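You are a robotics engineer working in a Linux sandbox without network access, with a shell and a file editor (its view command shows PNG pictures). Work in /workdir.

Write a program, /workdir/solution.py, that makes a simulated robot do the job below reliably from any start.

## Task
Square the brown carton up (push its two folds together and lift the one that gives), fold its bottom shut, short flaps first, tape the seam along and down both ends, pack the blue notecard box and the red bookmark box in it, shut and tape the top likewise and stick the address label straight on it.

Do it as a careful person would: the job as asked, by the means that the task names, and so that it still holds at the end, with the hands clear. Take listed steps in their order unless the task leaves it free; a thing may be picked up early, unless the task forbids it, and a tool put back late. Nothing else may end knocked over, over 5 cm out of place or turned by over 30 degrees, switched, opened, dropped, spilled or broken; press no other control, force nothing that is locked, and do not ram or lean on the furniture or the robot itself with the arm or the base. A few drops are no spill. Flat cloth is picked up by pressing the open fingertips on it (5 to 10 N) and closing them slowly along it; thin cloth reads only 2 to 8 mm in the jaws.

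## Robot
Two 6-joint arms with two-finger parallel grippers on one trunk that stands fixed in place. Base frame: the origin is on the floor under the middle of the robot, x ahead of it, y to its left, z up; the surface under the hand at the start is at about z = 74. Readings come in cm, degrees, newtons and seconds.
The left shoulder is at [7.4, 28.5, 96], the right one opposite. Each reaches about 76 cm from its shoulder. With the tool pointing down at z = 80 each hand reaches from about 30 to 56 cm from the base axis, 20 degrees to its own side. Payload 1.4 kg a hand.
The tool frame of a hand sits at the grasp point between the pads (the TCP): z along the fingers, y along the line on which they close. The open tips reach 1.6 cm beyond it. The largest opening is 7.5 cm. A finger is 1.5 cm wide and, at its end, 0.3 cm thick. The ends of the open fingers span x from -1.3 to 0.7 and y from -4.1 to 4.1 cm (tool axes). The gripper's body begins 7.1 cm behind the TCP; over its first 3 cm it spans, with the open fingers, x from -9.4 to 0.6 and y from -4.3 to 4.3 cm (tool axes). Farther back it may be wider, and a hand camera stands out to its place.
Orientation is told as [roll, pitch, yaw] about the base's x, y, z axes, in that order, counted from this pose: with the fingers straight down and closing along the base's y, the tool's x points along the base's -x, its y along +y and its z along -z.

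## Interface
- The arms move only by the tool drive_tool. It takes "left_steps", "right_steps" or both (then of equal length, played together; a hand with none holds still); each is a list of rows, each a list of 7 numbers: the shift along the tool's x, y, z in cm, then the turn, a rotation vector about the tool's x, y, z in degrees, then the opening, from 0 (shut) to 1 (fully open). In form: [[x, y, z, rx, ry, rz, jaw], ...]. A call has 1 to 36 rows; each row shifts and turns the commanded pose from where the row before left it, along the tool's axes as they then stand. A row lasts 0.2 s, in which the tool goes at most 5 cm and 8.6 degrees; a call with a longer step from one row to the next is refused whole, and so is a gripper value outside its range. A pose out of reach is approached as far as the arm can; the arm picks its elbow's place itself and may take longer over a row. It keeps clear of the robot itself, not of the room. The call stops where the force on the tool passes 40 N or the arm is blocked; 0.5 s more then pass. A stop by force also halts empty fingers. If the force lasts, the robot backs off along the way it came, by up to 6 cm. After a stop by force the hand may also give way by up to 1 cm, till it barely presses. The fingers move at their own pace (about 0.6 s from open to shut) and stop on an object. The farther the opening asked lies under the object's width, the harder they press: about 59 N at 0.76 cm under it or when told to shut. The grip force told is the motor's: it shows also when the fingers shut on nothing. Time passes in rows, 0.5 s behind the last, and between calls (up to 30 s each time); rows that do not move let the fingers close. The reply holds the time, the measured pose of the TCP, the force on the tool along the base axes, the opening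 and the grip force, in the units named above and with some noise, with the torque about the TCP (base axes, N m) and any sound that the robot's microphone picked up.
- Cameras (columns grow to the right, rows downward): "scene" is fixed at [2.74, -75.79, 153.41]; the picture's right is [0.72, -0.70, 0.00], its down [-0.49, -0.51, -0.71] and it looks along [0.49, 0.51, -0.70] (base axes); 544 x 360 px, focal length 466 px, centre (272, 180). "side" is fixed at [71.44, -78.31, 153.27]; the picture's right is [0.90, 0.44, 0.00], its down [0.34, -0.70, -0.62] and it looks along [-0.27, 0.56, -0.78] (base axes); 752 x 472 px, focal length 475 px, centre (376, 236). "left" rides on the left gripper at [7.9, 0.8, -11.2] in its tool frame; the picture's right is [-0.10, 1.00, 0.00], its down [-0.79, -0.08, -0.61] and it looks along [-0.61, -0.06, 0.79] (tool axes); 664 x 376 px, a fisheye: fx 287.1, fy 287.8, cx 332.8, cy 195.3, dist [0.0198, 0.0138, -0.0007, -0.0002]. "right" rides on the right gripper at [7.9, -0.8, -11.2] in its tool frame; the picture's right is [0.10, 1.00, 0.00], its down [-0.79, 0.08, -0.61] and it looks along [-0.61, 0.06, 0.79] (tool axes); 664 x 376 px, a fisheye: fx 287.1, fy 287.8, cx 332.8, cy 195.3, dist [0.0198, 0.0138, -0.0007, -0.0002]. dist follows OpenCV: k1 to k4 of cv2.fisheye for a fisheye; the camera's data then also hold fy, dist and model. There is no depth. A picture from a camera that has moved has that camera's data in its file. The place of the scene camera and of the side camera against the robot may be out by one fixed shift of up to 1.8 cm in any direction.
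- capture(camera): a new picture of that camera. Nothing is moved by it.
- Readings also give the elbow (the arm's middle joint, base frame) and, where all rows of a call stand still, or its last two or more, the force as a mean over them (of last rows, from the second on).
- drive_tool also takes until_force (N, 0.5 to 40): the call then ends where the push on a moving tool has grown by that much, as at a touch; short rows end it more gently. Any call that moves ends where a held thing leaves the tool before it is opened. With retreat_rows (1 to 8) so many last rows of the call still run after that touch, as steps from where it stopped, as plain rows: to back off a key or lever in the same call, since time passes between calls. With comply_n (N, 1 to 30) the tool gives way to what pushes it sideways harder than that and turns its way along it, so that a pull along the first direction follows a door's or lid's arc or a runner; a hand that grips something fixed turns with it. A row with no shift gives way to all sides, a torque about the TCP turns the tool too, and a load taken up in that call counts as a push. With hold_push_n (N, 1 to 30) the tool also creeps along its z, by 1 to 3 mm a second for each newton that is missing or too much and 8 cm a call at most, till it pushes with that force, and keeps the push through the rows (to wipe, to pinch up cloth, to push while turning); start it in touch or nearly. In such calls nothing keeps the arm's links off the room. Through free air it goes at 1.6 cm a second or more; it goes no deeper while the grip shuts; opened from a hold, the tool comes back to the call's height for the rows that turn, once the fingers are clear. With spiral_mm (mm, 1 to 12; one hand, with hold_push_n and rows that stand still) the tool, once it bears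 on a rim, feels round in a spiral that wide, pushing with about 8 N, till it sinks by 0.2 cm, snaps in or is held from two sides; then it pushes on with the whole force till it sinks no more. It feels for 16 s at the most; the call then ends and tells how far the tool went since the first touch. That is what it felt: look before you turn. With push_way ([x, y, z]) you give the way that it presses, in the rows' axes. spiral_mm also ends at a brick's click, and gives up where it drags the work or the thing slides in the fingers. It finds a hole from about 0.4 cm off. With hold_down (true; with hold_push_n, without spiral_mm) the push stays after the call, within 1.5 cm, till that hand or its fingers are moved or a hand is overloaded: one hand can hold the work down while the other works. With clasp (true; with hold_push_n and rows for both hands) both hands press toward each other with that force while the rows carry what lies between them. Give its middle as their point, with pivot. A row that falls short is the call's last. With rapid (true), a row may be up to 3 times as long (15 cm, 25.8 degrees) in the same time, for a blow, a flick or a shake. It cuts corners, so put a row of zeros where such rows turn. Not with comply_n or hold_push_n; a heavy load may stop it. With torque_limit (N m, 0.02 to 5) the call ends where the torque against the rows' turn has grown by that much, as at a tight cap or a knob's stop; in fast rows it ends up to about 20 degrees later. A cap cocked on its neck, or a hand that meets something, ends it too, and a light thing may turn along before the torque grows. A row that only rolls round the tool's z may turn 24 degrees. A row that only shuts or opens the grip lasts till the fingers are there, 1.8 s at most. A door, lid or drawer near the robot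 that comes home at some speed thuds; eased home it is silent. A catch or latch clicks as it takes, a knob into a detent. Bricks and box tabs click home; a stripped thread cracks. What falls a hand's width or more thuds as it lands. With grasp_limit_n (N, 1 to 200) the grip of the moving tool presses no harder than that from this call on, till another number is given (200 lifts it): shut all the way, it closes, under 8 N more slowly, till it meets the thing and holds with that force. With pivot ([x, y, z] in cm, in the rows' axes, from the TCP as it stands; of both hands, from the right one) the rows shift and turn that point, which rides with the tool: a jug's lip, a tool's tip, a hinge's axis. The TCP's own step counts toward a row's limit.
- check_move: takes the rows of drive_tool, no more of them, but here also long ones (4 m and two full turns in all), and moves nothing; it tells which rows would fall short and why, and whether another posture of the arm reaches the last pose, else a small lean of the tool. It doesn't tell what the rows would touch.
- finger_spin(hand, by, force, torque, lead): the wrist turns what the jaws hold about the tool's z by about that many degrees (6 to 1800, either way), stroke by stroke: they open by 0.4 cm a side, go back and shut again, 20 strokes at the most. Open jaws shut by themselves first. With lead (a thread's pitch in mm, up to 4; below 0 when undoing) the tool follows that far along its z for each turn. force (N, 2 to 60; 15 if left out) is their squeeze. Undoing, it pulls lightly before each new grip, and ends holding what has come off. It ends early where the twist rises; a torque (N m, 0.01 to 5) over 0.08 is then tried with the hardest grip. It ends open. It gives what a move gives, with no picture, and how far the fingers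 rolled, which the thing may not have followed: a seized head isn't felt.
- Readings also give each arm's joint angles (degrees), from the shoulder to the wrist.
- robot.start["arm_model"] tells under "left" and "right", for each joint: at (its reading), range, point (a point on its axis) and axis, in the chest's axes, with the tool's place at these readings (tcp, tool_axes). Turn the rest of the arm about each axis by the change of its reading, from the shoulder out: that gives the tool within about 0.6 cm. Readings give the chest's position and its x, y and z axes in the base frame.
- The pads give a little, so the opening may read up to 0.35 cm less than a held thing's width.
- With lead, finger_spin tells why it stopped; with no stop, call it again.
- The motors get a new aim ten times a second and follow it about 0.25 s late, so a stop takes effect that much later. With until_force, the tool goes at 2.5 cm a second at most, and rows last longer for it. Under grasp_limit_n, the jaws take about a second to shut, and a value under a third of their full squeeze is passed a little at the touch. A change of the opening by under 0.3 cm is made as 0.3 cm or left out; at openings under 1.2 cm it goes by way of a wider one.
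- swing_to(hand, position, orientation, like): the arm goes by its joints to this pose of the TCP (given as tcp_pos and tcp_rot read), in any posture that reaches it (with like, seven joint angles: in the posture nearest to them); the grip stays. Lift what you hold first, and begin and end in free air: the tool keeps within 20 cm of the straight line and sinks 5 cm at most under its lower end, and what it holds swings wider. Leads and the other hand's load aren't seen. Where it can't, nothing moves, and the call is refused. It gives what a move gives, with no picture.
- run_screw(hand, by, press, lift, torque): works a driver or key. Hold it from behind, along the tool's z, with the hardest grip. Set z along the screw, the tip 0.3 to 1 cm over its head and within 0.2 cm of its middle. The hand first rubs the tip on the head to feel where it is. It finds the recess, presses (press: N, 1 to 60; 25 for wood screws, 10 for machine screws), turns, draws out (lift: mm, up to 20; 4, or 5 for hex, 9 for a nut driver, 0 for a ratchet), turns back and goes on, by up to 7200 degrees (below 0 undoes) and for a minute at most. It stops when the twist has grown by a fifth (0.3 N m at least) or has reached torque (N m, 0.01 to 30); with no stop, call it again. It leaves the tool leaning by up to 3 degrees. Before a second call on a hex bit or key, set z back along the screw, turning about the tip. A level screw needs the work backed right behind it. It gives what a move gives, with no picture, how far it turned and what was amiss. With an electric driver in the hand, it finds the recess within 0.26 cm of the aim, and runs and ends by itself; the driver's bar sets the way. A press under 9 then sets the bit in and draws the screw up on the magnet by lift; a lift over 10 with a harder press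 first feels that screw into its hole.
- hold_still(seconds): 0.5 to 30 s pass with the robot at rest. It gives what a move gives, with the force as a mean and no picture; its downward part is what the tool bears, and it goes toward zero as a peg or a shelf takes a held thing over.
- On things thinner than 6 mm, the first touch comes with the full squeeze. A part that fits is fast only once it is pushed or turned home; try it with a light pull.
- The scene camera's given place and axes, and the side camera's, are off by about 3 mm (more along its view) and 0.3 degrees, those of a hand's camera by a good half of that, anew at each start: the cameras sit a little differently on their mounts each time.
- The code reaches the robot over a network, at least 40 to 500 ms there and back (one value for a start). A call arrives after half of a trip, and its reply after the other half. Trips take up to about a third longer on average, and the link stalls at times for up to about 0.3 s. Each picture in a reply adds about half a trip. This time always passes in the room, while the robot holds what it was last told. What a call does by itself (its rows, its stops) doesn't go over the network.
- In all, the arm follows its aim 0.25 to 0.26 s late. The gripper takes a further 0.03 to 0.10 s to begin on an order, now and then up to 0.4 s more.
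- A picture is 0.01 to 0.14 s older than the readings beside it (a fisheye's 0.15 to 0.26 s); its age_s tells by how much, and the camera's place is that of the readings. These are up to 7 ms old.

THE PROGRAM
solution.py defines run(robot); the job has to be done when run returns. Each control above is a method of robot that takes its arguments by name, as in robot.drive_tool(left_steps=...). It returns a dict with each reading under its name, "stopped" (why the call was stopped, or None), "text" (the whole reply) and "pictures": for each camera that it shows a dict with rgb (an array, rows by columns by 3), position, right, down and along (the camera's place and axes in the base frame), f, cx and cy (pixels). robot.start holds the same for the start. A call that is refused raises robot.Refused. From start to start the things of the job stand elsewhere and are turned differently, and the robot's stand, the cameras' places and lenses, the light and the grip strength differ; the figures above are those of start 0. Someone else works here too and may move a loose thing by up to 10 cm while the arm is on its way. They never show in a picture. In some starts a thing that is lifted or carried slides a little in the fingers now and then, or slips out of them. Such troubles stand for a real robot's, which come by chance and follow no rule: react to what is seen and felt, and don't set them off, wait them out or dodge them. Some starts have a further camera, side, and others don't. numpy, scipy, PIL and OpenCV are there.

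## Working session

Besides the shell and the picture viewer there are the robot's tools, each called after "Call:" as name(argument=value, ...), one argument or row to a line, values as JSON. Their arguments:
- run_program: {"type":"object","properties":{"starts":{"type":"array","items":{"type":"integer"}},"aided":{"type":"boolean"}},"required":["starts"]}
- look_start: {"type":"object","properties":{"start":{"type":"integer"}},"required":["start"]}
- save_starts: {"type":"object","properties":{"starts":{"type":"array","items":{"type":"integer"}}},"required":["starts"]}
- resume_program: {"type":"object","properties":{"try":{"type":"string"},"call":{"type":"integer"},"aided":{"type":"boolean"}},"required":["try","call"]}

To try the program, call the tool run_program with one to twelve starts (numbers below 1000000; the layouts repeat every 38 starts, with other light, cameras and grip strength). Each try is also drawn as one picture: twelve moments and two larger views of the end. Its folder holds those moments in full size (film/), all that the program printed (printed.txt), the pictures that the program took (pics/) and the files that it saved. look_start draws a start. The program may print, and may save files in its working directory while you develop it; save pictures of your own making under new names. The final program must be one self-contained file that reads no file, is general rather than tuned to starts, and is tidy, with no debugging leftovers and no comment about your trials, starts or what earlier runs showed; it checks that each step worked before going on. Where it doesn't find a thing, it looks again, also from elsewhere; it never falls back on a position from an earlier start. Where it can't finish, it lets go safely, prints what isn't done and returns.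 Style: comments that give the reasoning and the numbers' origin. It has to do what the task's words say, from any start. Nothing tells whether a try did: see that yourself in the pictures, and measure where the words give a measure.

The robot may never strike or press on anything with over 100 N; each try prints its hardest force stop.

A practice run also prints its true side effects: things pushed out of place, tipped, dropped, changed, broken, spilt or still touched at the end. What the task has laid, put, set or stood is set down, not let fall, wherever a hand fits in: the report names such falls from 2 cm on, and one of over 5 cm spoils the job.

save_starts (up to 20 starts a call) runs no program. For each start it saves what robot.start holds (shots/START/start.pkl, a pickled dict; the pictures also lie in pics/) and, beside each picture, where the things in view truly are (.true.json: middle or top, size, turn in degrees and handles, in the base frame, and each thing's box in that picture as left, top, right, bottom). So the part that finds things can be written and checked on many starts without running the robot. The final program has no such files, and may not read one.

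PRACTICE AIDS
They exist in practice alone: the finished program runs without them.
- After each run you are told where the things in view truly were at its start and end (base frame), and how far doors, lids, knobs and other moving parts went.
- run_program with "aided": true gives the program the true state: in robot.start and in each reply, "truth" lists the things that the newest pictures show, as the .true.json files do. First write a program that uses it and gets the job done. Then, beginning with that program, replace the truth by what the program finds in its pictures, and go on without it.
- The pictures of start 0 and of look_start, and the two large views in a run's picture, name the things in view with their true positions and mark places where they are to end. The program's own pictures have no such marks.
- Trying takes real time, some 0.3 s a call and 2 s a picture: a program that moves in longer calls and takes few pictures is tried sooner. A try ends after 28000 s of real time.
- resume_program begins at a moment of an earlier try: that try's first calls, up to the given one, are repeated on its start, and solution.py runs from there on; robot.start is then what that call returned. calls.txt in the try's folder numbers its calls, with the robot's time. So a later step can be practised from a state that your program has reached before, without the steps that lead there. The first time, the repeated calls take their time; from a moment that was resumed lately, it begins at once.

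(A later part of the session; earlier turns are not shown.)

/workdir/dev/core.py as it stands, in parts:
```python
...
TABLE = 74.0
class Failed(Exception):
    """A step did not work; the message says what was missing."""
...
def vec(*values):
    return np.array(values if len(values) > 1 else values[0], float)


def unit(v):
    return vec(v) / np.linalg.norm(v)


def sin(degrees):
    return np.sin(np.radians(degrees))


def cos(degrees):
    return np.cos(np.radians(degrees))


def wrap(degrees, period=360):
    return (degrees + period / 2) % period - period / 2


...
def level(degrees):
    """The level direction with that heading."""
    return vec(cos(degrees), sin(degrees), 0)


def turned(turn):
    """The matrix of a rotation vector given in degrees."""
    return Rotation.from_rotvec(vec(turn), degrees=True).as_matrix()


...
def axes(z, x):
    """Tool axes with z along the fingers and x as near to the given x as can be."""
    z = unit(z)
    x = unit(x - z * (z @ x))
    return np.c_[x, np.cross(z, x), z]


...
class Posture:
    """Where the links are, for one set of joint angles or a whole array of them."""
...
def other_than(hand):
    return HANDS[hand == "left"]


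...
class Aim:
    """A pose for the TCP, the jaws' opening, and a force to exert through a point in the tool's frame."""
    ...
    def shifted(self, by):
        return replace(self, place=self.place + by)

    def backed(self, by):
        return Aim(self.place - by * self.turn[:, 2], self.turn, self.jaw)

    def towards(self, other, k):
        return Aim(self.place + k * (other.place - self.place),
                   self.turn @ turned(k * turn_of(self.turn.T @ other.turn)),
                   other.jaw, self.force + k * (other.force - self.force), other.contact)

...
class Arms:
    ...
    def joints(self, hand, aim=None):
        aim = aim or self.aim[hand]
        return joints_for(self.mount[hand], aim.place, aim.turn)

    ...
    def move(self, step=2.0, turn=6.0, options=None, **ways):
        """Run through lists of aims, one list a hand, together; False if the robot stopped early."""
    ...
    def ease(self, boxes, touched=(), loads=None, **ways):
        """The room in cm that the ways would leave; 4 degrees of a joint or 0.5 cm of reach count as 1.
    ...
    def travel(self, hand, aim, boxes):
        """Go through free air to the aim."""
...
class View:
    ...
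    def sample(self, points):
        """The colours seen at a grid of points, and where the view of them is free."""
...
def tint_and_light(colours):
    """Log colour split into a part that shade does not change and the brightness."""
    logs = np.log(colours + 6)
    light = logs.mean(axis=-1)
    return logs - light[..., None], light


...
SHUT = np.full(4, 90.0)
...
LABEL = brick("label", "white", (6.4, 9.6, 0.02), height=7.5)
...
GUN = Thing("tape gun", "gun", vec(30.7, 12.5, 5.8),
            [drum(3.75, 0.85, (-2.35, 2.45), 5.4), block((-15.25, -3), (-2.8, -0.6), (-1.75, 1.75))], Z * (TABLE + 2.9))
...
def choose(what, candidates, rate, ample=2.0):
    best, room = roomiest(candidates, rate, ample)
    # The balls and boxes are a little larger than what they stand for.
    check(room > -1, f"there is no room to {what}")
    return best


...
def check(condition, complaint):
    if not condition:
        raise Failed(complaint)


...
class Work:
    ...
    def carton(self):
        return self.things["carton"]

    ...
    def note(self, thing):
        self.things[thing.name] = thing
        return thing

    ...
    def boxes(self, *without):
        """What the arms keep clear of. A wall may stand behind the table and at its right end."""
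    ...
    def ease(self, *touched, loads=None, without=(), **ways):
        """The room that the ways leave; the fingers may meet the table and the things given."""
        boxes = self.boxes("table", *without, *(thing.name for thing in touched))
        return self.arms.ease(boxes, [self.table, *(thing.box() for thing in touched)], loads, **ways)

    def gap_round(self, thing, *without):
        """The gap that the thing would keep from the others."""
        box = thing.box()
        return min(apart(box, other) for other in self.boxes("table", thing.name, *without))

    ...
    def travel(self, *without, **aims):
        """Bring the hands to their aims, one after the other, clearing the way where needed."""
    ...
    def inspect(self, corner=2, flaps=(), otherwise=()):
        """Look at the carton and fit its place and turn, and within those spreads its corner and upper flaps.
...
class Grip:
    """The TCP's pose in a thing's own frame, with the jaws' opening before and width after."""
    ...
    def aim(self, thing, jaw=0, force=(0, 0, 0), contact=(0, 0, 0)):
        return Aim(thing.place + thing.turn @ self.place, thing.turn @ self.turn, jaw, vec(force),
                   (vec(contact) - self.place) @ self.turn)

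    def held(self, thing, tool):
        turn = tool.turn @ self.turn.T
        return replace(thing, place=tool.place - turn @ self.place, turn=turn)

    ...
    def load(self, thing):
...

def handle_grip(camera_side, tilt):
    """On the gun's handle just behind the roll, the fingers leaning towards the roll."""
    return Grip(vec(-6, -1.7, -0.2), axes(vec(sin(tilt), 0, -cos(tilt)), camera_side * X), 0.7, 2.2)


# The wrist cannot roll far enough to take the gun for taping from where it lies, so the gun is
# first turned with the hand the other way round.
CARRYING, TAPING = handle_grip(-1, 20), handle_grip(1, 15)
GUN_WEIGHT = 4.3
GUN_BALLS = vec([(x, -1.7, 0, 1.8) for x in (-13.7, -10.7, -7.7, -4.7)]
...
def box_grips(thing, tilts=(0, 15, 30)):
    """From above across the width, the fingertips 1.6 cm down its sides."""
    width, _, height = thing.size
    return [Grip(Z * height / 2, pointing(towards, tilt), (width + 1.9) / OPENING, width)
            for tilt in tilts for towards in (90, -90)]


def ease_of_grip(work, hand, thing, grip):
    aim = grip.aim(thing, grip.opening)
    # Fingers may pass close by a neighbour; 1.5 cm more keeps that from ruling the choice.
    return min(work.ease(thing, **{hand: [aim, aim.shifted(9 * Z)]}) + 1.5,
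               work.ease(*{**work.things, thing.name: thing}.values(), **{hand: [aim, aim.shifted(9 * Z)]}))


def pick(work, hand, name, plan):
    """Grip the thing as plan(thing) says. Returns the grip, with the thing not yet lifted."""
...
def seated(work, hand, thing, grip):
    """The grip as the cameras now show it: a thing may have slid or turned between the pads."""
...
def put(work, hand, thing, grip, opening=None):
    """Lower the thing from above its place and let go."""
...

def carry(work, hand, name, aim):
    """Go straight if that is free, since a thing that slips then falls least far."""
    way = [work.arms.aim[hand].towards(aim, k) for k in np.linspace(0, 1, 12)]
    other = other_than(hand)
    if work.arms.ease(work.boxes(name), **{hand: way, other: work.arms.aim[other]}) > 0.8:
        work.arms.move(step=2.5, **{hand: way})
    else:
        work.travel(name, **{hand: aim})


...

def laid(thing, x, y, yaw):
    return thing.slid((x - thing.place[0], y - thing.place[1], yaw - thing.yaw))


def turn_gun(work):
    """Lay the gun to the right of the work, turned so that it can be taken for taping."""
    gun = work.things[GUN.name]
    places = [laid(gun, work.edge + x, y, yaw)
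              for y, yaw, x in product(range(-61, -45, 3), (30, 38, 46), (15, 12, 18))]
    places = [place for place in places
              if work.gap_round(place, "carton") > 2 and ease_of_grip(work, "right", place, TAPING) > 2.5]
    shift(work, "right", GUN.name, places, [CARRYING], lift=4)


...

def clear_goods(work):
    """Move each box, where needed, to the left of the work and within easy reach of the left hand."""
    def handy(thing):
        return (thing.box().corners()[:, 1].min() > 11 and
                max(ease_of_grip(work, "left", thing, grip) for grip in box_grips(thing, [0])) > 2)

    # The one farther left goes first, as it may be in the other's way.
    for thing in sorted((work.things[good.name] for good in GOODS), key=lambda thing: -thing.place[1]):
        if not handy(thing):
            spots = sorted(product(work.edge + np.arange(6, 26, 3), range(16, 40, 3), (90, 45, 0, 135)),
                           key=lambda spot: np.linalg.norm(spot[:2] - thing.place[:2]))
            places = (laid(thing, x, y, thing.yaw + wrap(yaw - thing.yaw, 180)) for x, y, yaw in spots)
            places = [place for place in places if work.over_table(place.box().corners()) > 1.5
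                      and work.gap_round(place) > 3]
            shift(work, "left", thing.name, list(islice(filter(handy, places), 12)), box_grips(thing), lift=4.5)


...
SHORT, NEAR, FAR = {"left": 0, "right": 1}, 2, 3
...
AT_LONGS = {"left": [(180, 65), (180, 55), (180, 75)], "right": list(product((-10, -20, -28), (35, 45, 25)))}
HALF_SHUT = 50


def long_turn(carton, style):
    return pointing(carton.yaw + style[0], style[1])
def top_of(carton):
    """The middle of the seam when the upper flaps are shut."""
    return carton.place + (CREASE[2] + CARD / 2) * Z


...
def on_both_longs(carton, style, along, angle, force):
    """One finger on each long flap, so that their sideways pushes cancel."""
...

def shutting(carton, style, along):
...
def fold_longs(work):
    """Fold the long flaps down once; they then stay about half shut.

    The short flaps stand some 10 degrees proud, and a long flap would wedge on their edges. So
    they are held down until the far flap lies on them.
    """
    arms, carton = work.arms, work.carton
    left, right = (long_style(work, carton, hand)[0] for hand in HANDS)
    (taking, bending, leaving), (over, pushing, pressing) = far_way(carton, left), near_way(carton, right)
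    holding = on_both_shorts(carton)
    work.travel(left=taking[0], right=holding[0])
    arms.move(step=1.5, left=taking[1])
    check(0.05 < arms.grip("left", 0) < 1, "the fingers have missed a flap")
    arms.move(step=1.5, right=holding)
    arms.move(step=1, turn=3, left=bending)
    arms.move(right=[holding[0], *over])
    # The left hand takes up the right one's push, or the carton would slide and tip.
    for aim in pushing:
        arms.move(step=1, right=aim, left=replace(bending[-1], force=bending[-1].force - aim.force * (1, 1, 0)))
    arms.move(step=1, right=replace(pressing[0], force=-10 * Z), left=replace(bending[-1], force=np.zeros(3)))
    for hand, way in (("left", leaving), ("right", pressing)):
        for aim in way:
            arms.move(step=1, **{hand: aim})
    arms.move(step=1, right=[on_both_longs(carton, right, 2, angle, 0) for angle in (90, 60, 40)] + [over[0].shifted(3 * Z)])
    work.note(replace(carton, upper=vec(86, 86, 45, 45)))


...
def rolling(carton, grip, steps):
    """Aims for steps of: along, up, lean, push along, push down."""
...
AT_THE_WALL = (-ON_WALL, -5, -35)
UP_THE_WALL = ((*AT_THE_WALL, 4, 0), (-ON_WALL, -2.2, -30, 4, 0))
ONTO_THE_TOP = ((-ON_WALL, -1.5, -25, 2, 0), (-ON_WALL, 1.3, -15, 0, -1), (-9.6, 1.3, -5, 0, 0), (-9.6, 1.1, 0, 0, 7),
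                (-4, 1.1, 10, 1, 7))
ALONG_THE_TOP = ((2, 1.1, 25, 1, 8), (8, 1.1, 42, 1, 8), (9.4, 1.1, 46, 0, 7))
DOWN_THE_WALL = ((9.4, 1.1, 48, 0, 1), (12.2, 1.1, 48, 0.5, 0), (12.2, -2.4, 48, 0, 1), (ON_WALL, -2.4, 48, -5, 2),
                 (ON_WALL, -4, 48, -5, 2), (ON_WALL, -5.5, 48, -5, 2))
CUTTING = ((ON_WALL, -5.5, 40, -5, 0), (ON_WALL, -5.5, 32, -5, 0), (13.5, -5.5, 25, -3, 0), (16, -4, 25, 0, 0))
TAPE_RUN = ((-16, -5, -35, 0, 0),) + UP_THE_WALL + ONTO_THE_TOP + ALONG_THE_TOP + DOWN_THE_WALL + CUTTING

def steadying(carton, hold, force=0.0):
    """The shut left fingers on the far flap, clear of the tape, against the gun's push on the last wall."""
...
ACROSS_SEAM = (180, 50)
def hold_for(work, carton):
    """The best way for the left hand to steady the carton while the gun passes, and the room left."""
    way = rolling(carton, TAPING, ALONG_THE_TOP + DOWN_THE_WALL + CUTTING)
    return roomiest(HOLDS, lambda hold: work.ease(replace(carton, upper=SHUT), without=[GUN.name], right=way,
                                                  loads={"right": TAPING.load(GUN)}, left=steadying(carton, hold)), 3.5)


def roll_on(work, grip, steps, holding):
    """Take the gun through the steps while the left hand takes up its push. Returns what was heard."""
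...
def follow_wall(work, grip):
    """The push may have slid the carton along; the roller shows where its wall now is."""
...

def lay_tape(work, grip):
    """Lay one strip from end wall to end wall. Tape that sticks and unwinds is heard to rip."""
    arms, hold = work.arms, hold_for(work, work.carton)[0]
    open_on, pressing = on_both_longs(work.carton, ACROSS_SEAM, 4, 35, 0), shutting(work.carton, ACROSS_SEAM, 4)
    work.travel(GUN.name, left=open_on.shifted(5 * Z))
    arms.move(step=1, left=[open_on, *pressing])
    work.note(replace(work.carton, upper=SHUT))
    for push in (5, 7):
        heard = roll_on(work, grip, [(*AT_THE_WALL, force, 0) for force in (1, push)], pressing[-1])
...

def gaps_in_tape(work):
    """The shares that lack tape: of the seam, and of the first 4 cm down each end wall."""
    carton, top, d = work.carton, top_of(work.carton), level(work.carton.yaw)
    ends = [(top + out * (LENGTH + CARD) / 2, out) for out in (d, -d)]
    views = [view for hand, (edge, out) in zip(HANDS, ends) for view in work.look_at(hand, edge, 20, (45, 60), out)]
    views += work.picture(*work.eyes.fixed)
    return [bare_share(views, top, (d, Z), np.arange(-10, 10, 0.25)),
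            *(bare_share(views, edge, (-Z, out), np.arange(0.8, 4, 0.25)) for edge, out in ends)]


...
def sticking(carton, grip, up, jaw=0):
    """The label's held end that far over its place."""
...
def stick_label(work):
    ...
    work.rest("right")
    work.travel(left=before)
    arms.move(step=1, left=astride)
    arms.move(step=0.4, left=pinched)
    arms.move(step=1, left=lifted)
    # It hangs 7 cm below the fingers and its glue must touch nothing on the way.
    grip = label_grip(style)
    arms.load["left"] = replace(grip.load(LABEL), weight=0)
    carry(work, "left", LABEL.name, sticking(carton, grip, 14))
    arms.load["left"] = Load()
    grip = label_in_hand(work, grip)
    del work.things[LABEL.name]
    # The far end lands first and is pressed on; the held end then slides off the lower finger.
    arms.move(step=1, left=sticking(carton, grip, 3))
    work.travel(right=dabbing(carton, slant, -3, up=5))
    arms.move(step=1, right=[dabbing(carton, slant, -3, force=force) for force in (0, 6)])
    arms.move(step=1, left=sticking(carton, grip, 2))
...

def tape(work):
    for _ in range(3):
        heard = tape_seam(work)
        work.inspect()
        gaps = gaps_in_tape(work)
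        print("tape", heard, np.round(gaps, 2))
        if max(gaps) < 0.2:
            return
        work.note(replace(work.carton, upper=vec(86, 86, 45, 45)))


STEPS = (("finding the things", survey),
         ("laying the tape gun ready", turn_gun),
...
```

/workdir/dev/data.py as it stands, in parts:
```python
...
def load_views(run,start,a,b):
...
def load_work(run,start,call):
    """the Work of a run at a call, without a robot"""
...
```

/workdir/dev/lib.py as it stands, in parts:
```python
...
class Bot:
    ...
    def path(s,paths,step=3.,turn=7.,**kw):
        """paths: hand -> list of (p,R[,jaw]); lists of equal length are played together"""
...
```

View /workdir/runs/086_start6/film.png

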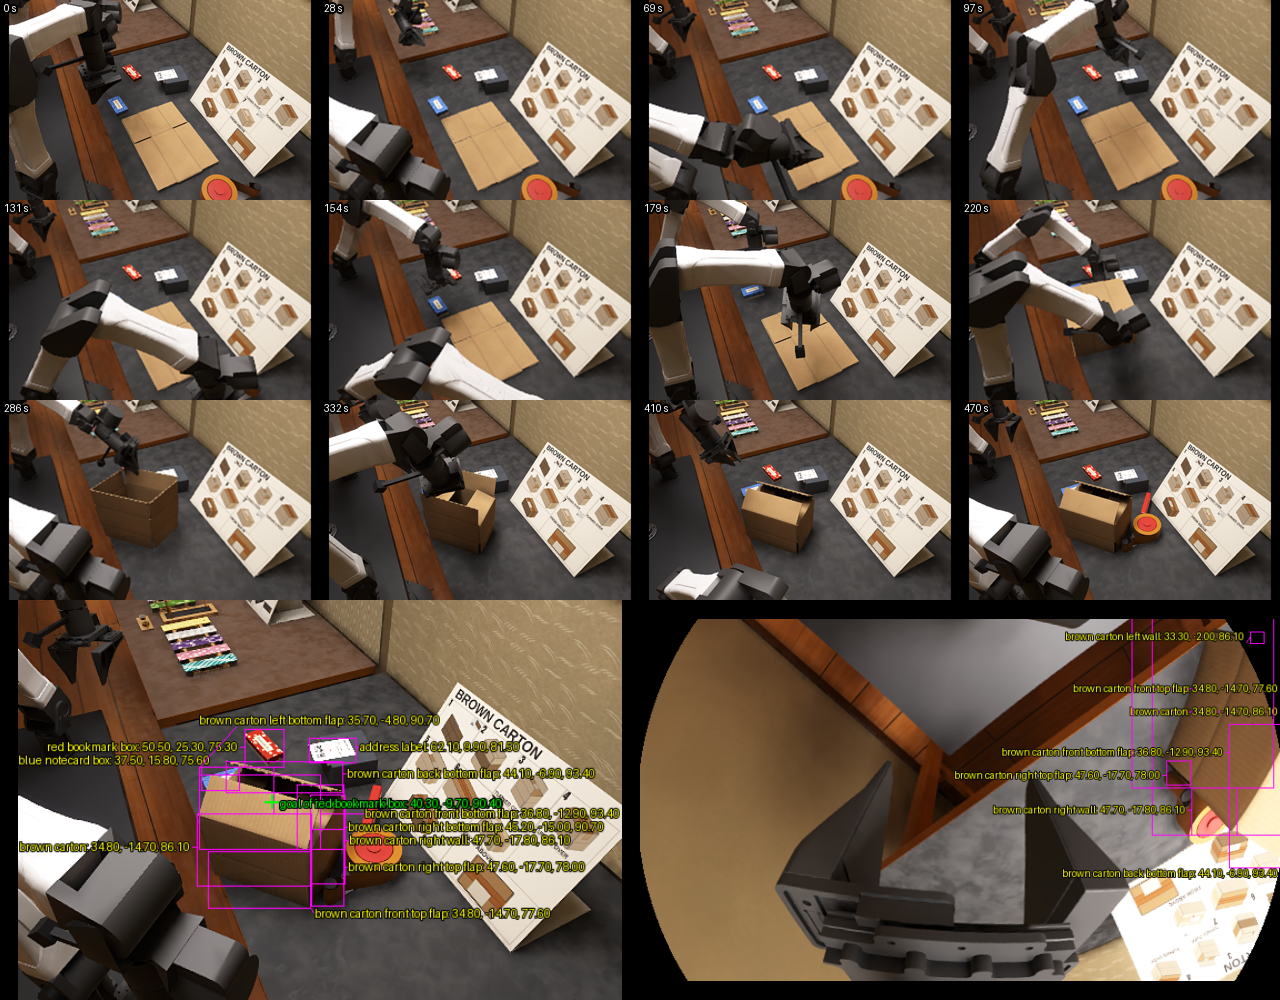

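```bash
cd /workdir
python3 - <<'E'
import re
def sub(f,a,b,n=1):
    s=open(f).read(); assert a in s,(f,a); open(f,'w').write(s.replace(a,b,n))
f='src/50_carry.py'
sub(f,'''def handle_grip(camera_side, tilt):
    """On the gun's handle just behind the roll, the fingers leaning towards the roll."""
    return Grip(vec(-6, -1.7, -0.2), axes(vec(sin(tilt), 0, -cos(tilt)), camera_side * X), 0.7, 2.2)


# The wrist cannot roll far enough to take the gun for taping from where it lies, so the gun is
# first turned with the hand the other way round.
CARRYING, TAPING = handle_grip(-1, 20), handle_grip(1, 15)
''','''def handle_grip(camera_side, tilt, back=6, lean=0):
    """On the gun's handle, the fingers tilting towards the roll and leaning across the handle."""
    turn = turned(X * lean) @ axes(vec(sin(tilt), 0, -cos(tilt)), camera_side * X)
    return Grip(vec(-back, -1.7, -0.2), turn, 0.7, 2.2)


TAPING = handle_grip(1, 15)
# Upright and close to the roll is best; the other grips are for a gun that lies far off.
FETCHING = [handle_grip(side, tilt, back, lean)
            for lean, back, tilt, side in product((0, 20, -20, 35, -35), (6, 10), (20, -15, 45, -45), (-1, 1))]
''')
s=open(f).read()
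a=s.index('def carry(work'); b=s.index('def laid(')
s=s[:a]+'''def skimming(work, hand, thing, grip, first, last):
    """Aims that take the held thing from one aim to another with its lowest point 3 cm over the table."""
    ends = [grip.held(thing, aim).place for aim in (first, last)]
    balls, way = grip.load(thing).balls, []
    # Turning joint by joint keeps the wrist within its range.
    turns = Posture(work.arms.mount[hand], np.linspace(*(work.arms.joints(hand, aim) for aim in (first, last)), 16)).turn
    for place, turn in zip(np.linspace(*ends, 16), turns):
        place = place + turn @ grip.turn.T @ grip.place
        way.append(Aim(vec(*place[:2], TABLE + 3 - (balls[:, :3] @ turn[2] - balls[:, 3]).min()), turn, 0))
    return way + [way[-1].towards(last, k) for k in (0.5, 1)]


def carry(work, hand, name, way):
    """Go that way if it is free, and gently: what slips out then falls least far, and stays where it falls."""
    other = other_than(hand)
    if work.arms.ease(work.boxes(name), **{hand: way[1:], other: work.arms.aim[other]}) > 0.5:
        work.arms.move(step=2.2, turn=5.5, **{hand: way})
    else:
        work.travel(name, **{hand: way[-1]})


def shift(work, hand, name, places, grips):
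    """Take the thing to the first of the places that suits, and return that place."""
    def plan(thing):
        nonlocal goal
        usable = [(grip, room) for grip in grips if (room := ease_of_grip(work, hand, thing, grip)) > -1]
        goal, (grip, _) = choose(f"move the {name}", product(places, usable),
                                 lambda c: min(c[1][1], ease_of_grip(work, hand, c[0], c[1][0])), ample=1.5)
        return grip

    goal = None
    grip = pick(work, hand, name, plan)
    thing = work.things[name]
    work.arms.move(step=1, **{hand: grip.aim(thing).shifted(3 * Z)})
    carry(work, hand, name, skimming(work, hand, thing, grip, grip.aim(thing), grip.aim(goal).shifted(3 * Z)))
    put(work, hand, goal, grip)
    return goal


'''+s[b:]
a=s.index('def turn_gun'); b=s.index('def clear_goods')
s=s[:a]+'''def gun_places(work, yaws):
    """Free places for the gun to the right of the work."""
    places = (laid(GUN, work.edge + x, y, yaw) for yaw, y, x in product(yaws, range(-61, -42, 3), (15, 12, 18, 21)))
    return [place for place in places if work.gap_round(place, "carton") > 2]


def bring_gun(work, goals):
    """Bring the gun from wherever it lies to one of the goals, in stages where one grip will not do."""
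    stages = gun_places(work, (75, 0, 120, -45, 165, -90))[::3]
    for _ in range(4):
        gun = work.things[GUN.name]
        if any(np.linalg.norm(gun.place - goal.place) < 2 and abs(wrap(gun.yaw - goal.yaw)) < 6 for goal in goals):
            return
        shift(work, "right", GUN.name, goals + stages, FETCHING)
    raise Failed("the tape gun cannot be turned the right way")


def ready_gun(work):
    """The wrist can roll far enough to take the gun for taping only if it lies turned to the left."""
    places = sorted(gun_places(work, (30, 38, 46)), key=lambda place: place.place[1])
    bring_gun(work, [place for place in places if ease_of_grip(work, "right", place, TAPING) > 2.5])


def return_gun(work):
    bring_gun(work, [work.homes[GUN.name]])


'''+s[b:]
s=s.replace('box_grips(thing), lift=4.5)','box_grips(thing))')
open(f,'w').write(s)

f='src/80_label.py'
sub(f,'''    carry(work, "left", LABEL.name, sticking(carton, grip, 14))''','''    carry(work, "left", LABEL.name, [lifted[-1].towards(sticking(carton, grip, 14), k) for k in np.linspace(0, 1, 12)])''')

f='src/70_tape.py'
sub(f,'''TAPE_RUN = ((-16, -5, -35, 0, 0),) + UP_THE_WALL + ONTO_THE_TOP + ALONG_THE_TOP + DOWN_THE_WALL + CUTTING''',
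'''BEFORE_THE_WALL = (-16, -5, -35, 0, 0)
# Back over the carton, not past it: beside it the table may end.
GOING_BACK = ((15, 4, 25, 0, 0), (8, 4, 25, 0, 0), (0, 4, 15, 0, 0), (-9, 4, -5, 0, 0), (-15, 3, -20, 0, 0),
              (-16, -1, -30, 0, 0), BEFORE_THE_WALL)
TAPE_RUN = UP_THE_WALL + ONTO_THE_TOP + ALONG_THE_TOP + DOWN_THE_WALL + CUTTING + GOING_BACK''')
sub(f,'''ALONG_THE_TOP + DOWN_THE_WALL + CUTTING)
    return roomiest''','''ALONG_THE_TOP + DOWN_THE_WALL + CUTTING + GOING_BACK)
    return roomiest''')
s=open(f).read()
a=s.index('def lay_tape'); b=s.index('def gaps_in_tape')
s=s[:a]+'''def lay_tape(work, grip, pressing, hold):
    """Lay one strip from end wall to end wall. Tape that sticks and unwinds is heard to rip."""
    arms = work.arms
    for push in (5, 7):
        heard = roll_on(work, grip, [(*AT_THE_WALL, force, 0) for force in (1, push)], pressing)
        follow_wall(work, grip)
        if "rip" in heard:
            break
    roll_on(work, grip, UP_THE_WALL, pressing)
    follow_wall(work, grip)
    roll_on(work, grip, ONTO_THE_TOP, pressing)
    # From here on the tape holds the flaps down, and the left hand makes way for the gun.
    arms.move(left=[replace(pressing, force=np.zeros(3)), pressing.backed(6)])
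    beside, steady = steadying(work.carton, hold), steadying(work.carton, hold, 13)
    work.travel(GUN.name, left=beside.shifted(4 * Z))
    arms.move(step=1, left=[beside, steady])
    if "snap" not in roll_on(work, grip, ALONG_THE_TOP + DOWN_THE_WALL + CUTTING, steady):
        # A free length of 10 cm tears off at the blade.
        roll_on(work, grip, [(15, 7, 25, 0, 0)], steady)
    back = rolling(work.carton, grip, GOING_BACK)
    arms.move(right=back, left=[beside] + [beside.backed(3).shifted(2 * Z)] * (len(back) - 1))


def tape_seam(work):
    arms, hold = work.arms, hold_for(work, work.carton)[0]
    open_on, pressing = on_both_longs(work.carton, ACROSS_SEAM, 4, 35, 0), shutting(work.carton, ACROSS_SEAM, 4)
    work.travel(left=open_on.shifted(5 * Z))
    arms.move(step=1, left=[open_on, *pressing])
    work.note(replace(work.carton, upper=SHUT))
    grip = pick(work, "right", GUN.name, lambda gun: TAPING)
    parked, (ready,) = work.things[GUN.name], rolling(work.carton, grip, [BEFORE_THE_WALL])
    arms.move(step=1, right=grip.aim(parked).shifted(3 * Z))
    carry(work, "right", GUN.name, skimming(work, "right", GUN, grip, grip.aim(parked), ready))
    grip = seated(work, "right", GUN, grip)
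    lay_tape(work, grip, pressing[-1], hold)
    carry(work, "right", GUN.name, skimming(work, "right", GUN, grip, grip.aim(parked), arms.aim["right"])[::-1])
    put(work, "right", parked, seated(work, "right", GUN, grip))


def bare_share(views, middle, way, steps):
    """The share of those steps along a face's middle line at which there is seen to be no tape.

    Against the card beside it, the tape is redder by 0.2 in log colour, and yellower by 0.6 unless it
    glares. Overexposed pixels tell nothing.
    """
    across = np.arange(-6, 6.1, 0.25)
    points = middle + steps[:, None, None] * way[0] + across[:, None] * np.cross(*way)
    votes = np.zeros(len(steps))
    for view in views:
        colours, free = view.sample(points)
        hues, sides = -np.diff(tint_and_light(colours)[0], axis=-1), free & (np.abs(across) > 4)
        sharpness = (unit(view.place - middle) @ way[1] - 0.25) * view.focal[0] / np.linalg.norm(view.place - middle)
        if sharpness > 0 and sides.sum() > 10:
            taped = (hues - np.median(hues[sides], axis=0) > (0.07, 0.25)).any(axis=-1)
            vote = np.where(taped, 1, -1.0 * (colours.max(axis=-1) < 245))
            votes += sharpness * (vote * free)[:, np.abs(across) < 0.8].sum(axis=1)
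    return (votes < 0).mean()


'''+s[b:]
open(f,'w').write(s)

f='src/90_job.py'
s=open(f).read()
a=s.index('def tape(work)'); b=s.index('STEPS = ')
s=s[:a]+'''def tape(work):
    for strips in range(4):
        ready_gun(work)
        if work.carton.upper[NEAR] > 80:
            ajar = replace(work.carton, upper=AJAR)
            if work.inspect(otherwise=[ajar]).upper[NEAR] > 80 and max(gaps_in_tape(work)) < 0.2:
                return
        check(strips < 3, "the tape does not stick")
        tape_seam(work)


'''+s[b:]
s=s.replace('turn_gun','ready_gun')
open(f,'w').write(s)
sub('src/65_flaps.py','vec(86, 86, 45, 45)','AJAR')
sub('src/65_flaps.py','HALF_SHUT = 50\n','HALF_SHUT = 50\n# Where the flaps come to rest once all four have been folded.\nAJAR = vec(86, 86, 45, 45)\n')
E
cat > /tmp/t3.py <<'E'
import sys; sys.path.insert(0,'/workdir/dev')
from data import *
for start,a,b in((2,246,254),(5,266,274)):
    w=load_work(86,start,b); c=w.carton; V=load_views(86,start,a,b); d=level(c.yaw); top=top_of(c); n=level(c.yaw+90)
    for off in(0,4.6):
      print(start,off,bare_share(V,top+off*n,(d,Z),np.arange(-10,10,.25)),[bare_share(V,top+o*10.67+off*n,(-Z,o),np.arange(.8,4,.25)) for o in(d,-d)],[bare_share(V,top+o*10.67,(-Z,o),np.arange(6.5,9,.25)) for o in(d,-d)])
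E
cat dev/core.py; python3 dev/build.py x/full.py; python3 /tmp/t3.py
```

```text
"""Square a flat carton up, close and tape its bottom, pack it, close and tape its top, label it.

Lengths are in cm, angles in degrees, forces in N, all in the robot's base frame.
"""
import re
from copy import copy
from dataclasses import dataclass, field, replace
from functools import partial
from itertools import combinations, islice, product

import cv2
import numpy as np
from scipy.optimize import least_squares
from scipy.spatial.transform import Rotation

X, Y, Z = np.eye(3)
HANDS = ("left", "right")
TABLE = 74.0


class Failed(Exception):
    """A step did not work; the message says what was missing."""


class Slipped(Failed):
    """What a hand carried has left its fingers."""


# ---------------------------------------------------------------- geometry

def vec(*values):
    return np.array(values if len(values) > 1 else values[0], float)


def unit(v):
    return vec(v) / np.linalg.norm(v)


def sin(degrees):
    return np.sin(np.radians(degrees))


def cos(degrees):
    return np.cos(np.radians(degrees))


def wrap(degrees, period=360):
    return (degrees + period / 2) % period - period / 2


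def heading(v):
    return np.degrees(np.arctan2(v[1], v[0]))


def level(degrees):
    """The level direction with that heading."""
    return vec(cos(degrees), sin(degrees), 0)


def turned(turn):
    """The matrix of a rotation vector given in degrees."""
    return Rotation.from_rotvec(vec(turn), degrees=True).as_matrix()


def turn_of(matrix):
    return Rotation.from_matrix(matrix).as_rotvec(degrees=True)


def axes(z, x):
    """Tool axes with z along the fingers and x as near to the given x as can be."""
    z = unit(z)
    x = unit(x - z * (z @ x))
    return np.c_[x, np.cross(z, x), z]


DOWN = np.diag([-1.0, 1.0, -1.0])


def pointing(towards, tilt, roll=0):
    """Fingers tilted from straight down towards a heading; at roll 0 the camera is behind them."""
    return turned(Z * towards) @ turned(-Y * tilt) @ DOWN @ turned(Z * roll)


@dataclass
class Box:
    centre: np.ndarray
    axes: np.ndarray
    half: np.ndarray

    def distance(self, points):
        out = np.abs((points - self.centre) @ self.axes) - self.half
        return np.linalg.norm(np.maximum(out, 0), axis=-1) + np.minimum(out.max(axis=-1), 0)

    def corners(self):
        signs = vec([(x, y, z) for x in (-1, 1) for y in (-1, 1) for z in (-1, 1)])
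        return self.centre + (signs * self.half) @ self.axes.T


def on_table(place, yaw, size):
    return Box(vec(place[0], place[1], TABLE + size[2] / 2), turned(Z * yaw), vec(size) / 2)


# ---------------------------------------------------------------- the arms

# Lengths and limits as robot.start["arm_model"] gives them. The joints are counted alike for
# both arms: heading, shoulder, elbow, wrist pitch, wrist yaw (0 = straight), roll.
UPPER_ARM, FOREARM, ELBOW_SET, WRIST_LINK = 26.4, 25.23, 13.76, 7.42
TCP_FROM_WRIST = vec(4.46, 0, 16.6)
LOWEST = vec(-140, -88, 15, -88, -88, -118)
HIGHEST = vec(140, 118, 175, 88, 88, 118)
# N cm per degree: how far the joints trail their command under a load.
STIFFNESS = vec(140, 140, 140, 18, 18, 18)
# Beyond that, gears and links give by this share more, which the readings do not show.
UNREAD_GIVE = 0.046
TIP = vec(0, 0, 1.6)
OPENING = 7.5
# The beam that carries the arms, and the mast on it.
TRUNK = (Box(vec(0, 0, 84), np.eye(3), vec(15, 45, 5)), Box(vec(-6, 0, 130), np.eye(3), vec(4, 4, 45)))


@dataclass
class Mount:
    """Where an arm's shoulder stands, how it leans, and by how much each joint's reading is off."""
    place: np.ndarray
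    turn: np.ndarray = field(default_factory=lambda: np.eye(3))
    offsets: np.ndarray = field(default_factory=lambda: np.zeros(6))


# What the robot believes of itself; its readings and commands are in these terms.
BELIEVED = {"left": Mount(vec(6, 30, 96)), "right": Mount(vec(6, -30, 96))}


def joints_for(mount, place, turn):
    wrist = (place - turn @ TCP_FROM_WRIST - mount.place) @ mount.turn
    turn = mount.turn.T @ turn
    out = level(heading(wrist))
    fingers = turn[:, 2]
    pitch = np.arctan2(fingers @ out, -fingers[2])
    reach = wrist @ out - 2 - WRIST_LINK * np.sin(pitch)
    height = wrist[2] + WRIST_LINK * np.cos(pitch)
    span = (reach ** 2 + height ** 2 - UPPER_ARM ** 2 - FOREARM ** 2) / (2 * UPPER_ARM * FOREARM)
    bend = np.arccos(np.clip(span, -1, 1))
    lean = np.arctan2(reach, height) - np.arctan2(FOREARM * np.sin(bend),
                                                  UPPER_ARM + FOREARM * np.cos(bend))
    back = -out * np.cos(pitch) - Z * np.sin(pitch)
    yaw = np.arcsin(np.clip(fingers[1] * out[0] - fingers[0] * out[1], -1, 1))
    roll = np.arctan2(turn[:, 0] @ np.cross(fingers, back), turn[:, 0] @ back)
    q = np.degrees([0, lean, bend, np.pi - pitch - lean - bend, yaw, roll])
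    return q + vec(heading(wrist), 0, ELBOW_SET, -ELBOW_SET, 0, 0) - mount.offsets


def slack(q):
    """Degrees left to the nearest joint limit; below 0 the pose is out of reach."""
    return np.minimum(q - LOWEST, HIGHEST - q).min(axis=-1)


class Posture:
    """Where the links are, for one set of joint angles or a whole array of them."""

    def __init__(self, mount, q):
        a = np.moveaxis(q + mount.offsets, -1, 0)[..., None]
        ahead, left, up = mount.turn.T
        out = ahead * cos(a[0]) + left * sin(a[0])
        side = np.cross(up, out)

        def in_plane(from_up):
            return out * sin(from_up) + up * cos(from_up)

        self.root = mount.place
        self.shoulder = mount.place + 2 * out
        self.elbow = self.shoulder + UPPER_ARM * in_plane(a[1])
        self.forearm_root = self.elbow + 6 * in_plane(a[1] + a[2] - 90)
        self.knuckle = self.elbow + FOREARM * in_plane(a[1] + a[2] - ELBOW_SET)
        link = in_plane(a[1] + a[2] + a[3])
        self.front = in_plane(a[1] + a[2] + a[3] - 90)
        self.wrist = self.knuckle + WRIST_LINK * link
        z = link * cos(a[4]) + side * sin(a[4])
        x = -self.front * cos(a[5]) - np.cross(z, self.front) * sin(a[5])
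        self.turn = np.stack([x, np.cross(z, x), z], axis=-1)
        self.place = self.wrist + self.turn @ TCP_FROM_WRIST
        self.joint_axes = (up, side, side, side, self.front, z)

    def torques(self, force, point):
        pivots = (self.root, self.shoulder, self.elbow, self.knuckle, self.wrist, self.wrist)
        return vec([axis @ np.cross(point - pivot, force) for axis, pivot in zip(self.joint_axes, pivots)])

    def sag(self):
        """How far the arm's own weight turns each joint without its reading showing it."""
        weights = ((13, (self.shoulder + self.elbow) / 2, 2), (12, (self.elbow + self.knuckle) / 2, 3),
                   (4, self.wrist, 4), (10, self.wrist + self.turn @ vec(1, 0, 5), 6))
        torque = sum(self.torques(-weight * Z, point) * (np.arange(6) < joints)
                     for weight, point, joints in weights)
        return UNREAD_GIVE * torque / STIFFNESS

    def balls(self, in_hand):
        """Centres and radii of balls that fill the arm; in_hand lists those of the tool."""
        links = [(self.shoulder + (self.elbow - self.shoulder) * k, 4.5) for k in (0.3, 0.55, 0.8, 1)]
        links += [(self.forearm_root + (self.knuckle - self.forearm_root) * k, 3.8)
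                  for k in np.linspace(0, 1, 6)]
        links += [(self.wrist + 6 * self.front, 4.3), (self.knuckle + 4 * self.front, 3)]
        held = self.place[..., None, :] + in_hand[:, :3] @ np.swapaxes(self.turn, -1, -2)
        centres = np.concatenate([np.stack([c for c, _ in links], axis=-2), held], axis=-2)
        return centres, np.r_[[r for _, r in links], in_hand[:, 3]]


def hand_balls(jaw):
    """The gripper as balls (x, y, z, radius in the tool frame): wedge fingers, body, camera."""
    gap = jaw * OPENING / 2
    balls = [(-4.46, 0, z, 3.2) for z in (-11, -14, -17)]
    balls += [(2, 0, -12.5, 1), (4.5, 0, -12.5, 1), (8.3, 0, -12.6, 2.1)]
    balls += [(x, y, -8.6, 1.9) for x in (-7.9, -4.4, -0.9) for y in (-2.8, 2.8)]
    for s in (-1, 1):
        balls += [(-0.2, s * (gap + 0.15), 0.9, 0.7), (-0.6, s * (gap + 0.3), -0.8, 1.1)]
        balls += [(x, s * (0.8 * gap + 0.5), -3, 1.3) for x in (-0.6, -2.6)]
        balls += [(x, s * (0.6 * gap + 0.9), -5.6, 1.5) for x in (-0.8, -4.4)]
    return vec(balls)


# So many of an arm's balls come before those of the fingers.
ABOVE_FINGERS = 24


def gap_to(balls, boxes):
    centres, radii = balls
    # The first two balls, next to the shoulder, always lie close to the trunk.
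    gaps = [(box.distance(centres[..., 2:, :]) - radii[2:]).min(axis=-1) for box in TRUNK]
    return np.min(gaps + [(box.distance(centres) - radii).min(axis=-1) for box in boxes], axis=0)


def gap_between(first, second):
    apart = np.linalg.norm(first[0][..., None, :] - second[0][..., None, :, :], axis=-1)
    return (apart - first[1][:, None] - second[1]).min(axis=(-1, -2))


def other_than(hand):
    return HANDS[hand == "left"]


@dataclass
class Aim:
    """A pose for the TCP, the jaws' opening, and a force to exert through a point in the tool's frame."""
    place: np.ndarray
    turn: np.ndarray
    jaw: float = None
    force: np.ndarray = field(default_factory=lambda: np.zeros(3))
    contact: np.ndarray = field(default_factory=TIP.copy)

    def shifted(self, by):
        return replace(self, place=self.place + by)

    def backed(self, by):
        return Aim(self.place - by * self.turn[:, 2], self.turn, self.jaw)

    def towards(self, other, k):
        return Aim(self.place + k * (other.place - self.place),
                   self.turn @ turned(k * turn_of(self.turn.T @ other.turn)),
                   other.jaw, self.force + k * (other.force - self.force), other.contact)

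    @property
    def tip(self):
        return self.place + self.turn @ TIP


def tips_at(point, turn, jaw=None, force=(0, 0, 0)):
    return Aim(point - turn @ TIP, turn, jaw, vec(force))


@dataclass
class Load:
    """What a hand carries, in its tool frame."""
    weight: float = 0.0
    centre: np.ndarray = field(default_factory=lambda: np.zeros(3))
    balls: np.ndarray = field(default_factory=lambda: np.zeros((0, 4)))


class Arms:
    """Moves the arms to absolute poses, allowing for their softness and keeping clear of things."""

    def __init__(self, robot):
        self.robot = robot
        self.reply = robot.start
        self.mount = dict(BELIEVED)
        self.load = {hand: Load() for hand in HANDS}
        self.command = {hand: self.reading(hand) for hand in HANDS}
        self.aim = {hand: self.measured(hand) for hand in HANDS}
        self.random = np.random.default_rng(0)
        self.heard = ""

    def reading(self, hand):
        turn = Rotation.from_euler("xyz", self.reply[hand + "_tcp_rot"], degrees=True).as_matrix()
        return Aim(vec(self.reply[hand + "_tcp_pos"]), turn @ DOWN, min(1.0, self.width(hand) / OPENING))

    def bent_joints(self, hand, reading):
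        """The joint angles behind a reading, with what they give unseen under weight and load."""
        q, commanded = (joints_for(BELIEVED[hand], a.place, a.turn) for a in (reading, self.command[hand]))
        return q + Posture(BELIEVED[hand], q).sag() + UNREAD_GIVE * (q - commanded)

    def measured(self, hand):
        """Where the tool truly is."""
        reading = self.reading(hand)
        posture = Posture(self.mount[hand], self.bent_joints(hand, reading))
        return Aim(posture.place, posture.turn, reading.jaw)

    def width(self, hand):
        return max(0.0, self.reply[hand + "_grip_width"])

    def joints(self, hand, aim=None):
        aim = aim or self.aim[hand]
        return joints_for(self.mount[hand], aim.place, aim.turn)

    def command_for(self, hand, aim):
        """The joints are springs: to exert a force, command them that far beyond the pose."""
        q = self.joints(hand, aim)
        if slack(q) < -1:
            raise Failed(f"the {hand} hand cannot reach {aim.place.round()}")
        posture, load = Posture(self.mount[hand], q), self.load[hand]
        torque = posture.torques(aim.force, aim.place + aim.turn @ aim.contact)
        torque += posture.torques(load.weight * Z, aim.place + aim.turn @ load.centre)
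        q = q - posture.sag() + (1 + UNREAD_GIVE) * torque / STIFFNESS
        posture = Posture(BELIEVED[hand], np.clip(q, LOWEST + 1.5, HIGHEST - 1.5))
        return Aim(posture.place, posture.turn, aim.jaw)

    def move(self, step=2.0, turn=6.0, options=None, **ways):
        """Run through lists of aims, one list a hand, together; False if the robot stopped early."""
        ways = {hand: way if isinstance(way, list) else [way] for hand, way in ways.items()}
        rows = {hand: [] for hand in ways}
        last = {hand: (self.aim[hand], self.command[hand]) for hand in ways}
        for aims in zip(*ways.values()):
            new, count = {}, 1
            for hand, aim in zip(ways, aims):
                aim = replace(aim, jaw=last[hand][0].jaw) if aim.jaw is None else aim
                new[hand] = (aim, self.command_for(hand, aim))
                before, after = last[hand][1], new[hand][1]
                count = max(count, np.linalg.norm(after.place - before.place) / step,
                            np.linalg.norm(turn_of(before.turn.T @ after.turn)) / turn)
            count = int(np.ceil(count - 1e-6))
            for hand in ways:
                rows[hand] += [tuple(a.towards(b, k / count) for a, b in zip(last[hand], new[hand]))
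                               for k in range(1, count + 1)]
            last = new
        for first in range(0, len(rows[hand]), 36):
            pressing = {other: aim for other, aim in self.aim.items() if other not in ways and aim.force.any()}
            if self.send({hand: r[first:first + 36] for hand, r in rows.items()}, options or {}):
                continue
            stop = self.reply["stopped"] or ""
            if "left the tool" not in stop:
                return False
            if any(self.load[hand].weight for hand in ways if hand in stop or len(ways) == 1):
                raise Slipped(stop)
            # The robot also says so when card that lay between open fingers moves away.
            row = re.search(r"row (\d+)", stop)
            done = min(first + (int(row[1]) if row else 36), len(rows[hand]) - 1)
            ways = {hand: [aim for aim, _ in r[done:]] for hand, r in rows.items()}
            return self.move(step, turn, options, **ways, **{h: [aim] * len(ways[hand]) for h, aim in pressing.items()})
        return True

    def send(self, rows, options):
        steps = {}
        for hand, pairs in rows.items():
            steps[hand + "_steps"] = []
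            for aim, command in pairs:
                before = self.command[hand]
                row = [*((command.place - before.place) @ before.turn),
< truncated lines 364-2056 >
...owering(carton, thing):
    """The left hand's aims from above the flaps to the thing's place beside a long wall.

    From its body to its camera the hand is 19.8 cm long, with 20.6 between the short flaps. So the
    body goes in first, and moves up to its flap before the camera follows. High up, the fingers
    tilt away from the shoulder for reach; low down, they lean out to keep the body off the wall.
    """
    (d, n, _), (width, _, height) = carton.turn.T, thing.size
    side, away = n if thing.name == GOODS[0].name else -n, level(heading(carton.place - BELIEVED["left"].place))
    # The floor is two layers of card.
    place = vec(*carton.place[:2], TABLE + 2 * CARD + height + 0.4)
    return [Aim(place + up * Z + along * d + share * (5.8 - width / 2) * side,
                turned(np.cross(tilt * away + 8 * share * side, Z)) @ axes(-Z, d), 0)
            for up, along, share, tilt in ((21, 0, 0, 25), (12, 1, 0, 15), (7, 1.2, 0.3, 5), (4.5, 1.2, 0.5, 0),
                                           (2.8, -0.8, 1, 0), (0, -0.8, 1, 0))]


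def packing_places(work):
    """Places for the open carton at which it can be packed and its short flaps taken, the best first."""
    def room(carton):
        supposed = work.supposing(carton)
        tests = (lambda: 2 * work.over_table(carton.box().corners()) + 2,
                 lambda: work.gap_round(carton),
                 *(partial(work.ease, without=["carton"], left=lowering(carton, good)) for good in GOODS),
                 *(lambda good=good: box_grip(supposed, work.things[good.name])[1] for good in GOODS),
                 *(lambda hand=hand: short_style(work, hand, carton, carton)[1] + 1 for hand in HANDS))
        return least(tests)

    spots = sorted(product(work.edge + np.arange(7, 24, 2), range(-16, 6, 2), (100, 112, 88)),
                   key=lambda s: np.linalg.norm((vec(s) - (38, -6, 100)) * (1, 1, 0.2)))
    return best_first((standing_carton(spot[:2], spot[2], False) for spot in spots), room)


def box_grip(work, thing):
    return roomiest(box_grips(thing, [0]), partial(ease_of_grip, work, "left", thing))


def lies_inside(work, good):
    """Whether a look from above shows the box's colour over half of its own area of the carton's floor."""
    carton = work.carton
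    floor = np.stack(np.broadcast_arrays(*np.ix_(np.arange(-10, 10, 0.25), np.arange(-6.7, 6.7, 0.25)), -2), axis=-1)
    for hand in HANDS:
        for view in work.look_at(hand, carton.place, 32, tilts=(0, 10)):
            colours, free = view.sample(carton.place + floor @ carton.turn.T)
            if (free * (colour_classes(colours, view)[good.material] > 0.8)).sum() / 16 > 0.25 * good.size[:2].prod():
                return True
    return False


def pack(work, good):
    arms, name = work.arms, good.name
    grip = pick(work, "left", name, lambda thing: box_grip(work, thing)[0])
    thing, way = work.things[name], lowering(work.carton, good)
    arms.move(step=1, left=grip.aim(thing).shifted(5 * Z))
    work.travel(name, left=way[0])
    arms.move(step=1.2, left=way)
    check(arms.measured("left").place[2] < way[-1].place[2] + 1, f"the {name} does not go down into the carton")
    work.unload("left")
    jaw = (grip.width + 0.8) / OPENING
    arms.grip("left", jaw, grasp_limit_n=200)
    arms.move(step=1.5, left=[replace(aim, jaw=jaw) for aim in way[::-1]])
    check(lies_inside(work, good), f"the {name} is not in the carton")
    del work.things[name]


# ---------------------------------------------------------------- the label

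# The label sticks 2.3 cm out of its feeder; the fingertips take this much of that.
BITE = 1.4
# Ways to pinch it: how steeply the fingers come down, their slant in its plane, and the roll.
AT_LABEL = list(product((35, 45), (-25, 0, -50, -70, 25), (90, -90)))
# As the leaflet shows it: the label's middle lies this far from the seam, on the near flap.
BESIDE_SEAM = 3.5


def label_from(end, towards, pitch):
    """The label with its held end at a point, running towards a heading and dipping by the pitch."""
    turn = turned(Z * (towards - 90)) @ turned(-X * pitch)
    return replace(LABEL, place=end + turn[:, 1] * LABEL.size[1] / 2, turn=turn)


def held_end(label):
    return label.place - label.turn[:, 1] * LABEL.size[1] / 2


def label_grip(style):
    turn = pointing(90 + style[1], 90, style[2])
    return Grip((BITE - LABEL.size[1] / 2) * Y - turn @ TIP, turn, 0.4, 0)


def peeling(label, style):
    """Aims for: before the label and astride it; pinching it and peeling it up off the feeder.

    Its first 3.2 cm bend up into line with the fingers, so the hand rises as they shut.
    """
    grip, pitch, towards = label_grip(style), style[0], wrap(label.yaw + 90, 180)
    end = label.place - LABEL.size[1] / 2 * level(towards)
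    steps = ((BITE * sin(pitch), 0), (3.2 * sin(pitch), 3.2 - 3.2 * cos(pitch)), (4, 0.8), (7, 2), (12, 2))
    astride, *lifted = (grip.aim(label_from(end + up * Z + ahead * level(towards), towards, pitch))
                        for up, ahead in steps)
    astride.jaw = grip.opening
    return [astride.shifted(-4 * level(towards + style[1])), astride], lifted


def sticking(carton, grip, up, jaw=0):
    """The label's held end that far over its place."""
    end = top_of(carton) + carton.turn @ vec(LABEL.size[1] / 2, BESIDE_SEAM, up)
    return grip.aim(label_from(end, carton.yaw + 180, 35), jaw)


def dabbing(carton, slant, along, across=0.0, force=0.0, up=0.0):
    """The right fingertips, 3 cm apart, on the label."""
    point = top_of(carton) + carton.turn @ vec(along, BESIDE_SEAM + across, up)
    return tips_at(point, pointing(carton.yaw + slant, 30), 0.4, -force * Z)


def label_style(work):
    """The best ways for the left hand to take the label and the right one to press it on, and the room left."""
    carton, label = work.carton, work.things[LABEL.name]

    def rate(choice):
        style, slant = choice
        return least((lambda: work.ease(work.things[FEEDER.name], label, left=chain(*peeling(label, style))),
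                      lambda: work.ease(carton, left=[sticking(carton, label_grip(style), up) for up in (12, 2)],
                                        right=dabbing(carton, slant, -3))))

    return roomiest(product(AT_LABEL, (-20, -40)), rate)


def label_in_hand(work, grip):
    """The grip as the cameras show it. The label may have turned between the pads, and it droops a little."""
    tool = work.arms.measured("left")
    held = grip.held(LABEL, tool)

    def bent(change):
        turn = held.turn @ turned(Z * change[2]) @ turned(-X * (6 + change[3]))
        return replace(held, place=held_end(held) + held.turn @ (*change[:2], 0) + turn[:, 1] * LABEL.size[1] / 2, turn=turn)

    views = work.look_at("right", held.place, 25, facing=held.turn[:, 2]) + work.picture(*work.eyes.fixed)
    found = work.fit(held, views, bent, (0.4, 0.4, 3, 4))
    check(found, "the label is not in the left hand")
    turn = axes(held.turn[:, 2], found.turn[:, 0])
    return grip.showing(replace(held, place=held_end(found) + turn[:, 1] * LABEL.size[1] / 2, turn=turn), tool)


def stick_label(work):
    arms = work.arms
    label = work.things[LABEL.name]
    work.note(feeder_under(work.find(label, work.look_at("left", label.place, 25) + work.picture(*work.eyes.fixed))))
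    if label_style(work)[1] < 0.8:
        slide(work, "take the label", product(work.edge + np.arange(8, 28, 3), range(-34, -8, 4), (128, 115, 100)),
              lambda carton: label_style(work.supposing(carton))[1])
    carton, ((style, slant), room) = work.carton, label_style(work)
    check(room > -1, "there is no room to take the label")
    (before, astride), (pinched, *lifted) = peeling(work.things[LABEL.name], style)
    work.rest("right")
    work.travel(left=before)
    arms.move(step=1, left=astride)
    arms.move(step=0.4, left=pinched)
    arms.move(step=1, left=lifted)
    # It hangs 7 cm below the fingers and its glue must touch nothing on the way.
    grip = label_grip(style)
    arms.load["left"] = replace(grip.load(LABEL), weight=0)
    carry(work, "left", LABEL.name, sticking(carton, grip, 14))
    arms.load["left"] = Load()
    grip = label_in_hand(work, grip)
    del work.things[LABEL.name]
    # The far end lands first and is pressed on; the held end then slides off the lower finger.
    arms.move(step=1, left=sticking(carton, grip, 3))
    work.travel(right=dabbing(carton, slant, -3, up=5))
    arms.move(step=1, right=[dabbing(carton, slant, -3, force=force) for force in (0, 6)])
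    arms.move(step=1, left=sticking(carton, grip, 2))
    arms.grip("left", 0.25)
    arms.move(step=1, left=sticking(carton, grip, 3.2, 0.25).shifted(4 * level(carton.yaw)))
    work.rest("left")
    # The pads grip so well that a wipe would drag the carton along, so the label is dabbed down.
    for along in np.linspace(-3.8, 3.8, 6):
        arms.move(step=1, right=replace(arms.aim["right"], force=np.zeros(3)).shifted(1.5 * Z))
        arms.move(step=1, right=[dabbing(carton, slant, along, up=1.5), dabbing(carton, slant, along, force=6)])
    arms.move(right=dabbing(carton, slant, 3.8, up=6))


def check_label(work):
    carton = work.inspect()
    label = label_from(top_of(carton) + carton.turn @ vec(LABEL.size[1] / 2, BESIDE_SEAM, 0), carton.yaw + 180, 0)
    views = work.look_at("right", label.place, 22)
    found = best_fit([Sight(view, label.place, 9, "white", work.table) for view in views], label.slid, vec(1, 1, 4))
    print("label", found.place - label.place, wrap(found.yaw - label.yaw))


# ---------------------------------------------------------------- the job

def free_hands(work):
    """After a mishap: put back what a hand still carries, let go of all else, and draw the hands back."""
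    arms = work.arms
    for hand in HANDS:
        now, (thing, grip) = arms.measured(hand), work.carried.get(hand, (None, None))
        if not thing or abs(arms.width(hand) - grip.width) > 0.7:
            work.unload(hand)
            now.jaw = min(1, now.jaw + 0.2) if arms.width(hand) > 0.1 else 0
            arms.move(options={"grasp_limit_n": 200}, **{hand: now})
        ways = (now.backed(back).shifted(up * Z) for back, up in ((5, 3), (0, 7), (5, 0), (2, 1), (0, 0)))
        arms.move(step=1.5, **{hand: next((aim for aim in ways if slack(arms.joints(hand, aim)) > 1), now)})
    for hand in sorted(HANDS, key=work.carried.__contains__):
        if hand in work.carried:
            thing, grip = work.carried[hand]
            work.travel(thing.name, **{hand: grip.aim(thing).shifted(5 * Z)})
            put(work, hand, thing, seated(work, hand, thing, grip))
        work.rest(hand)


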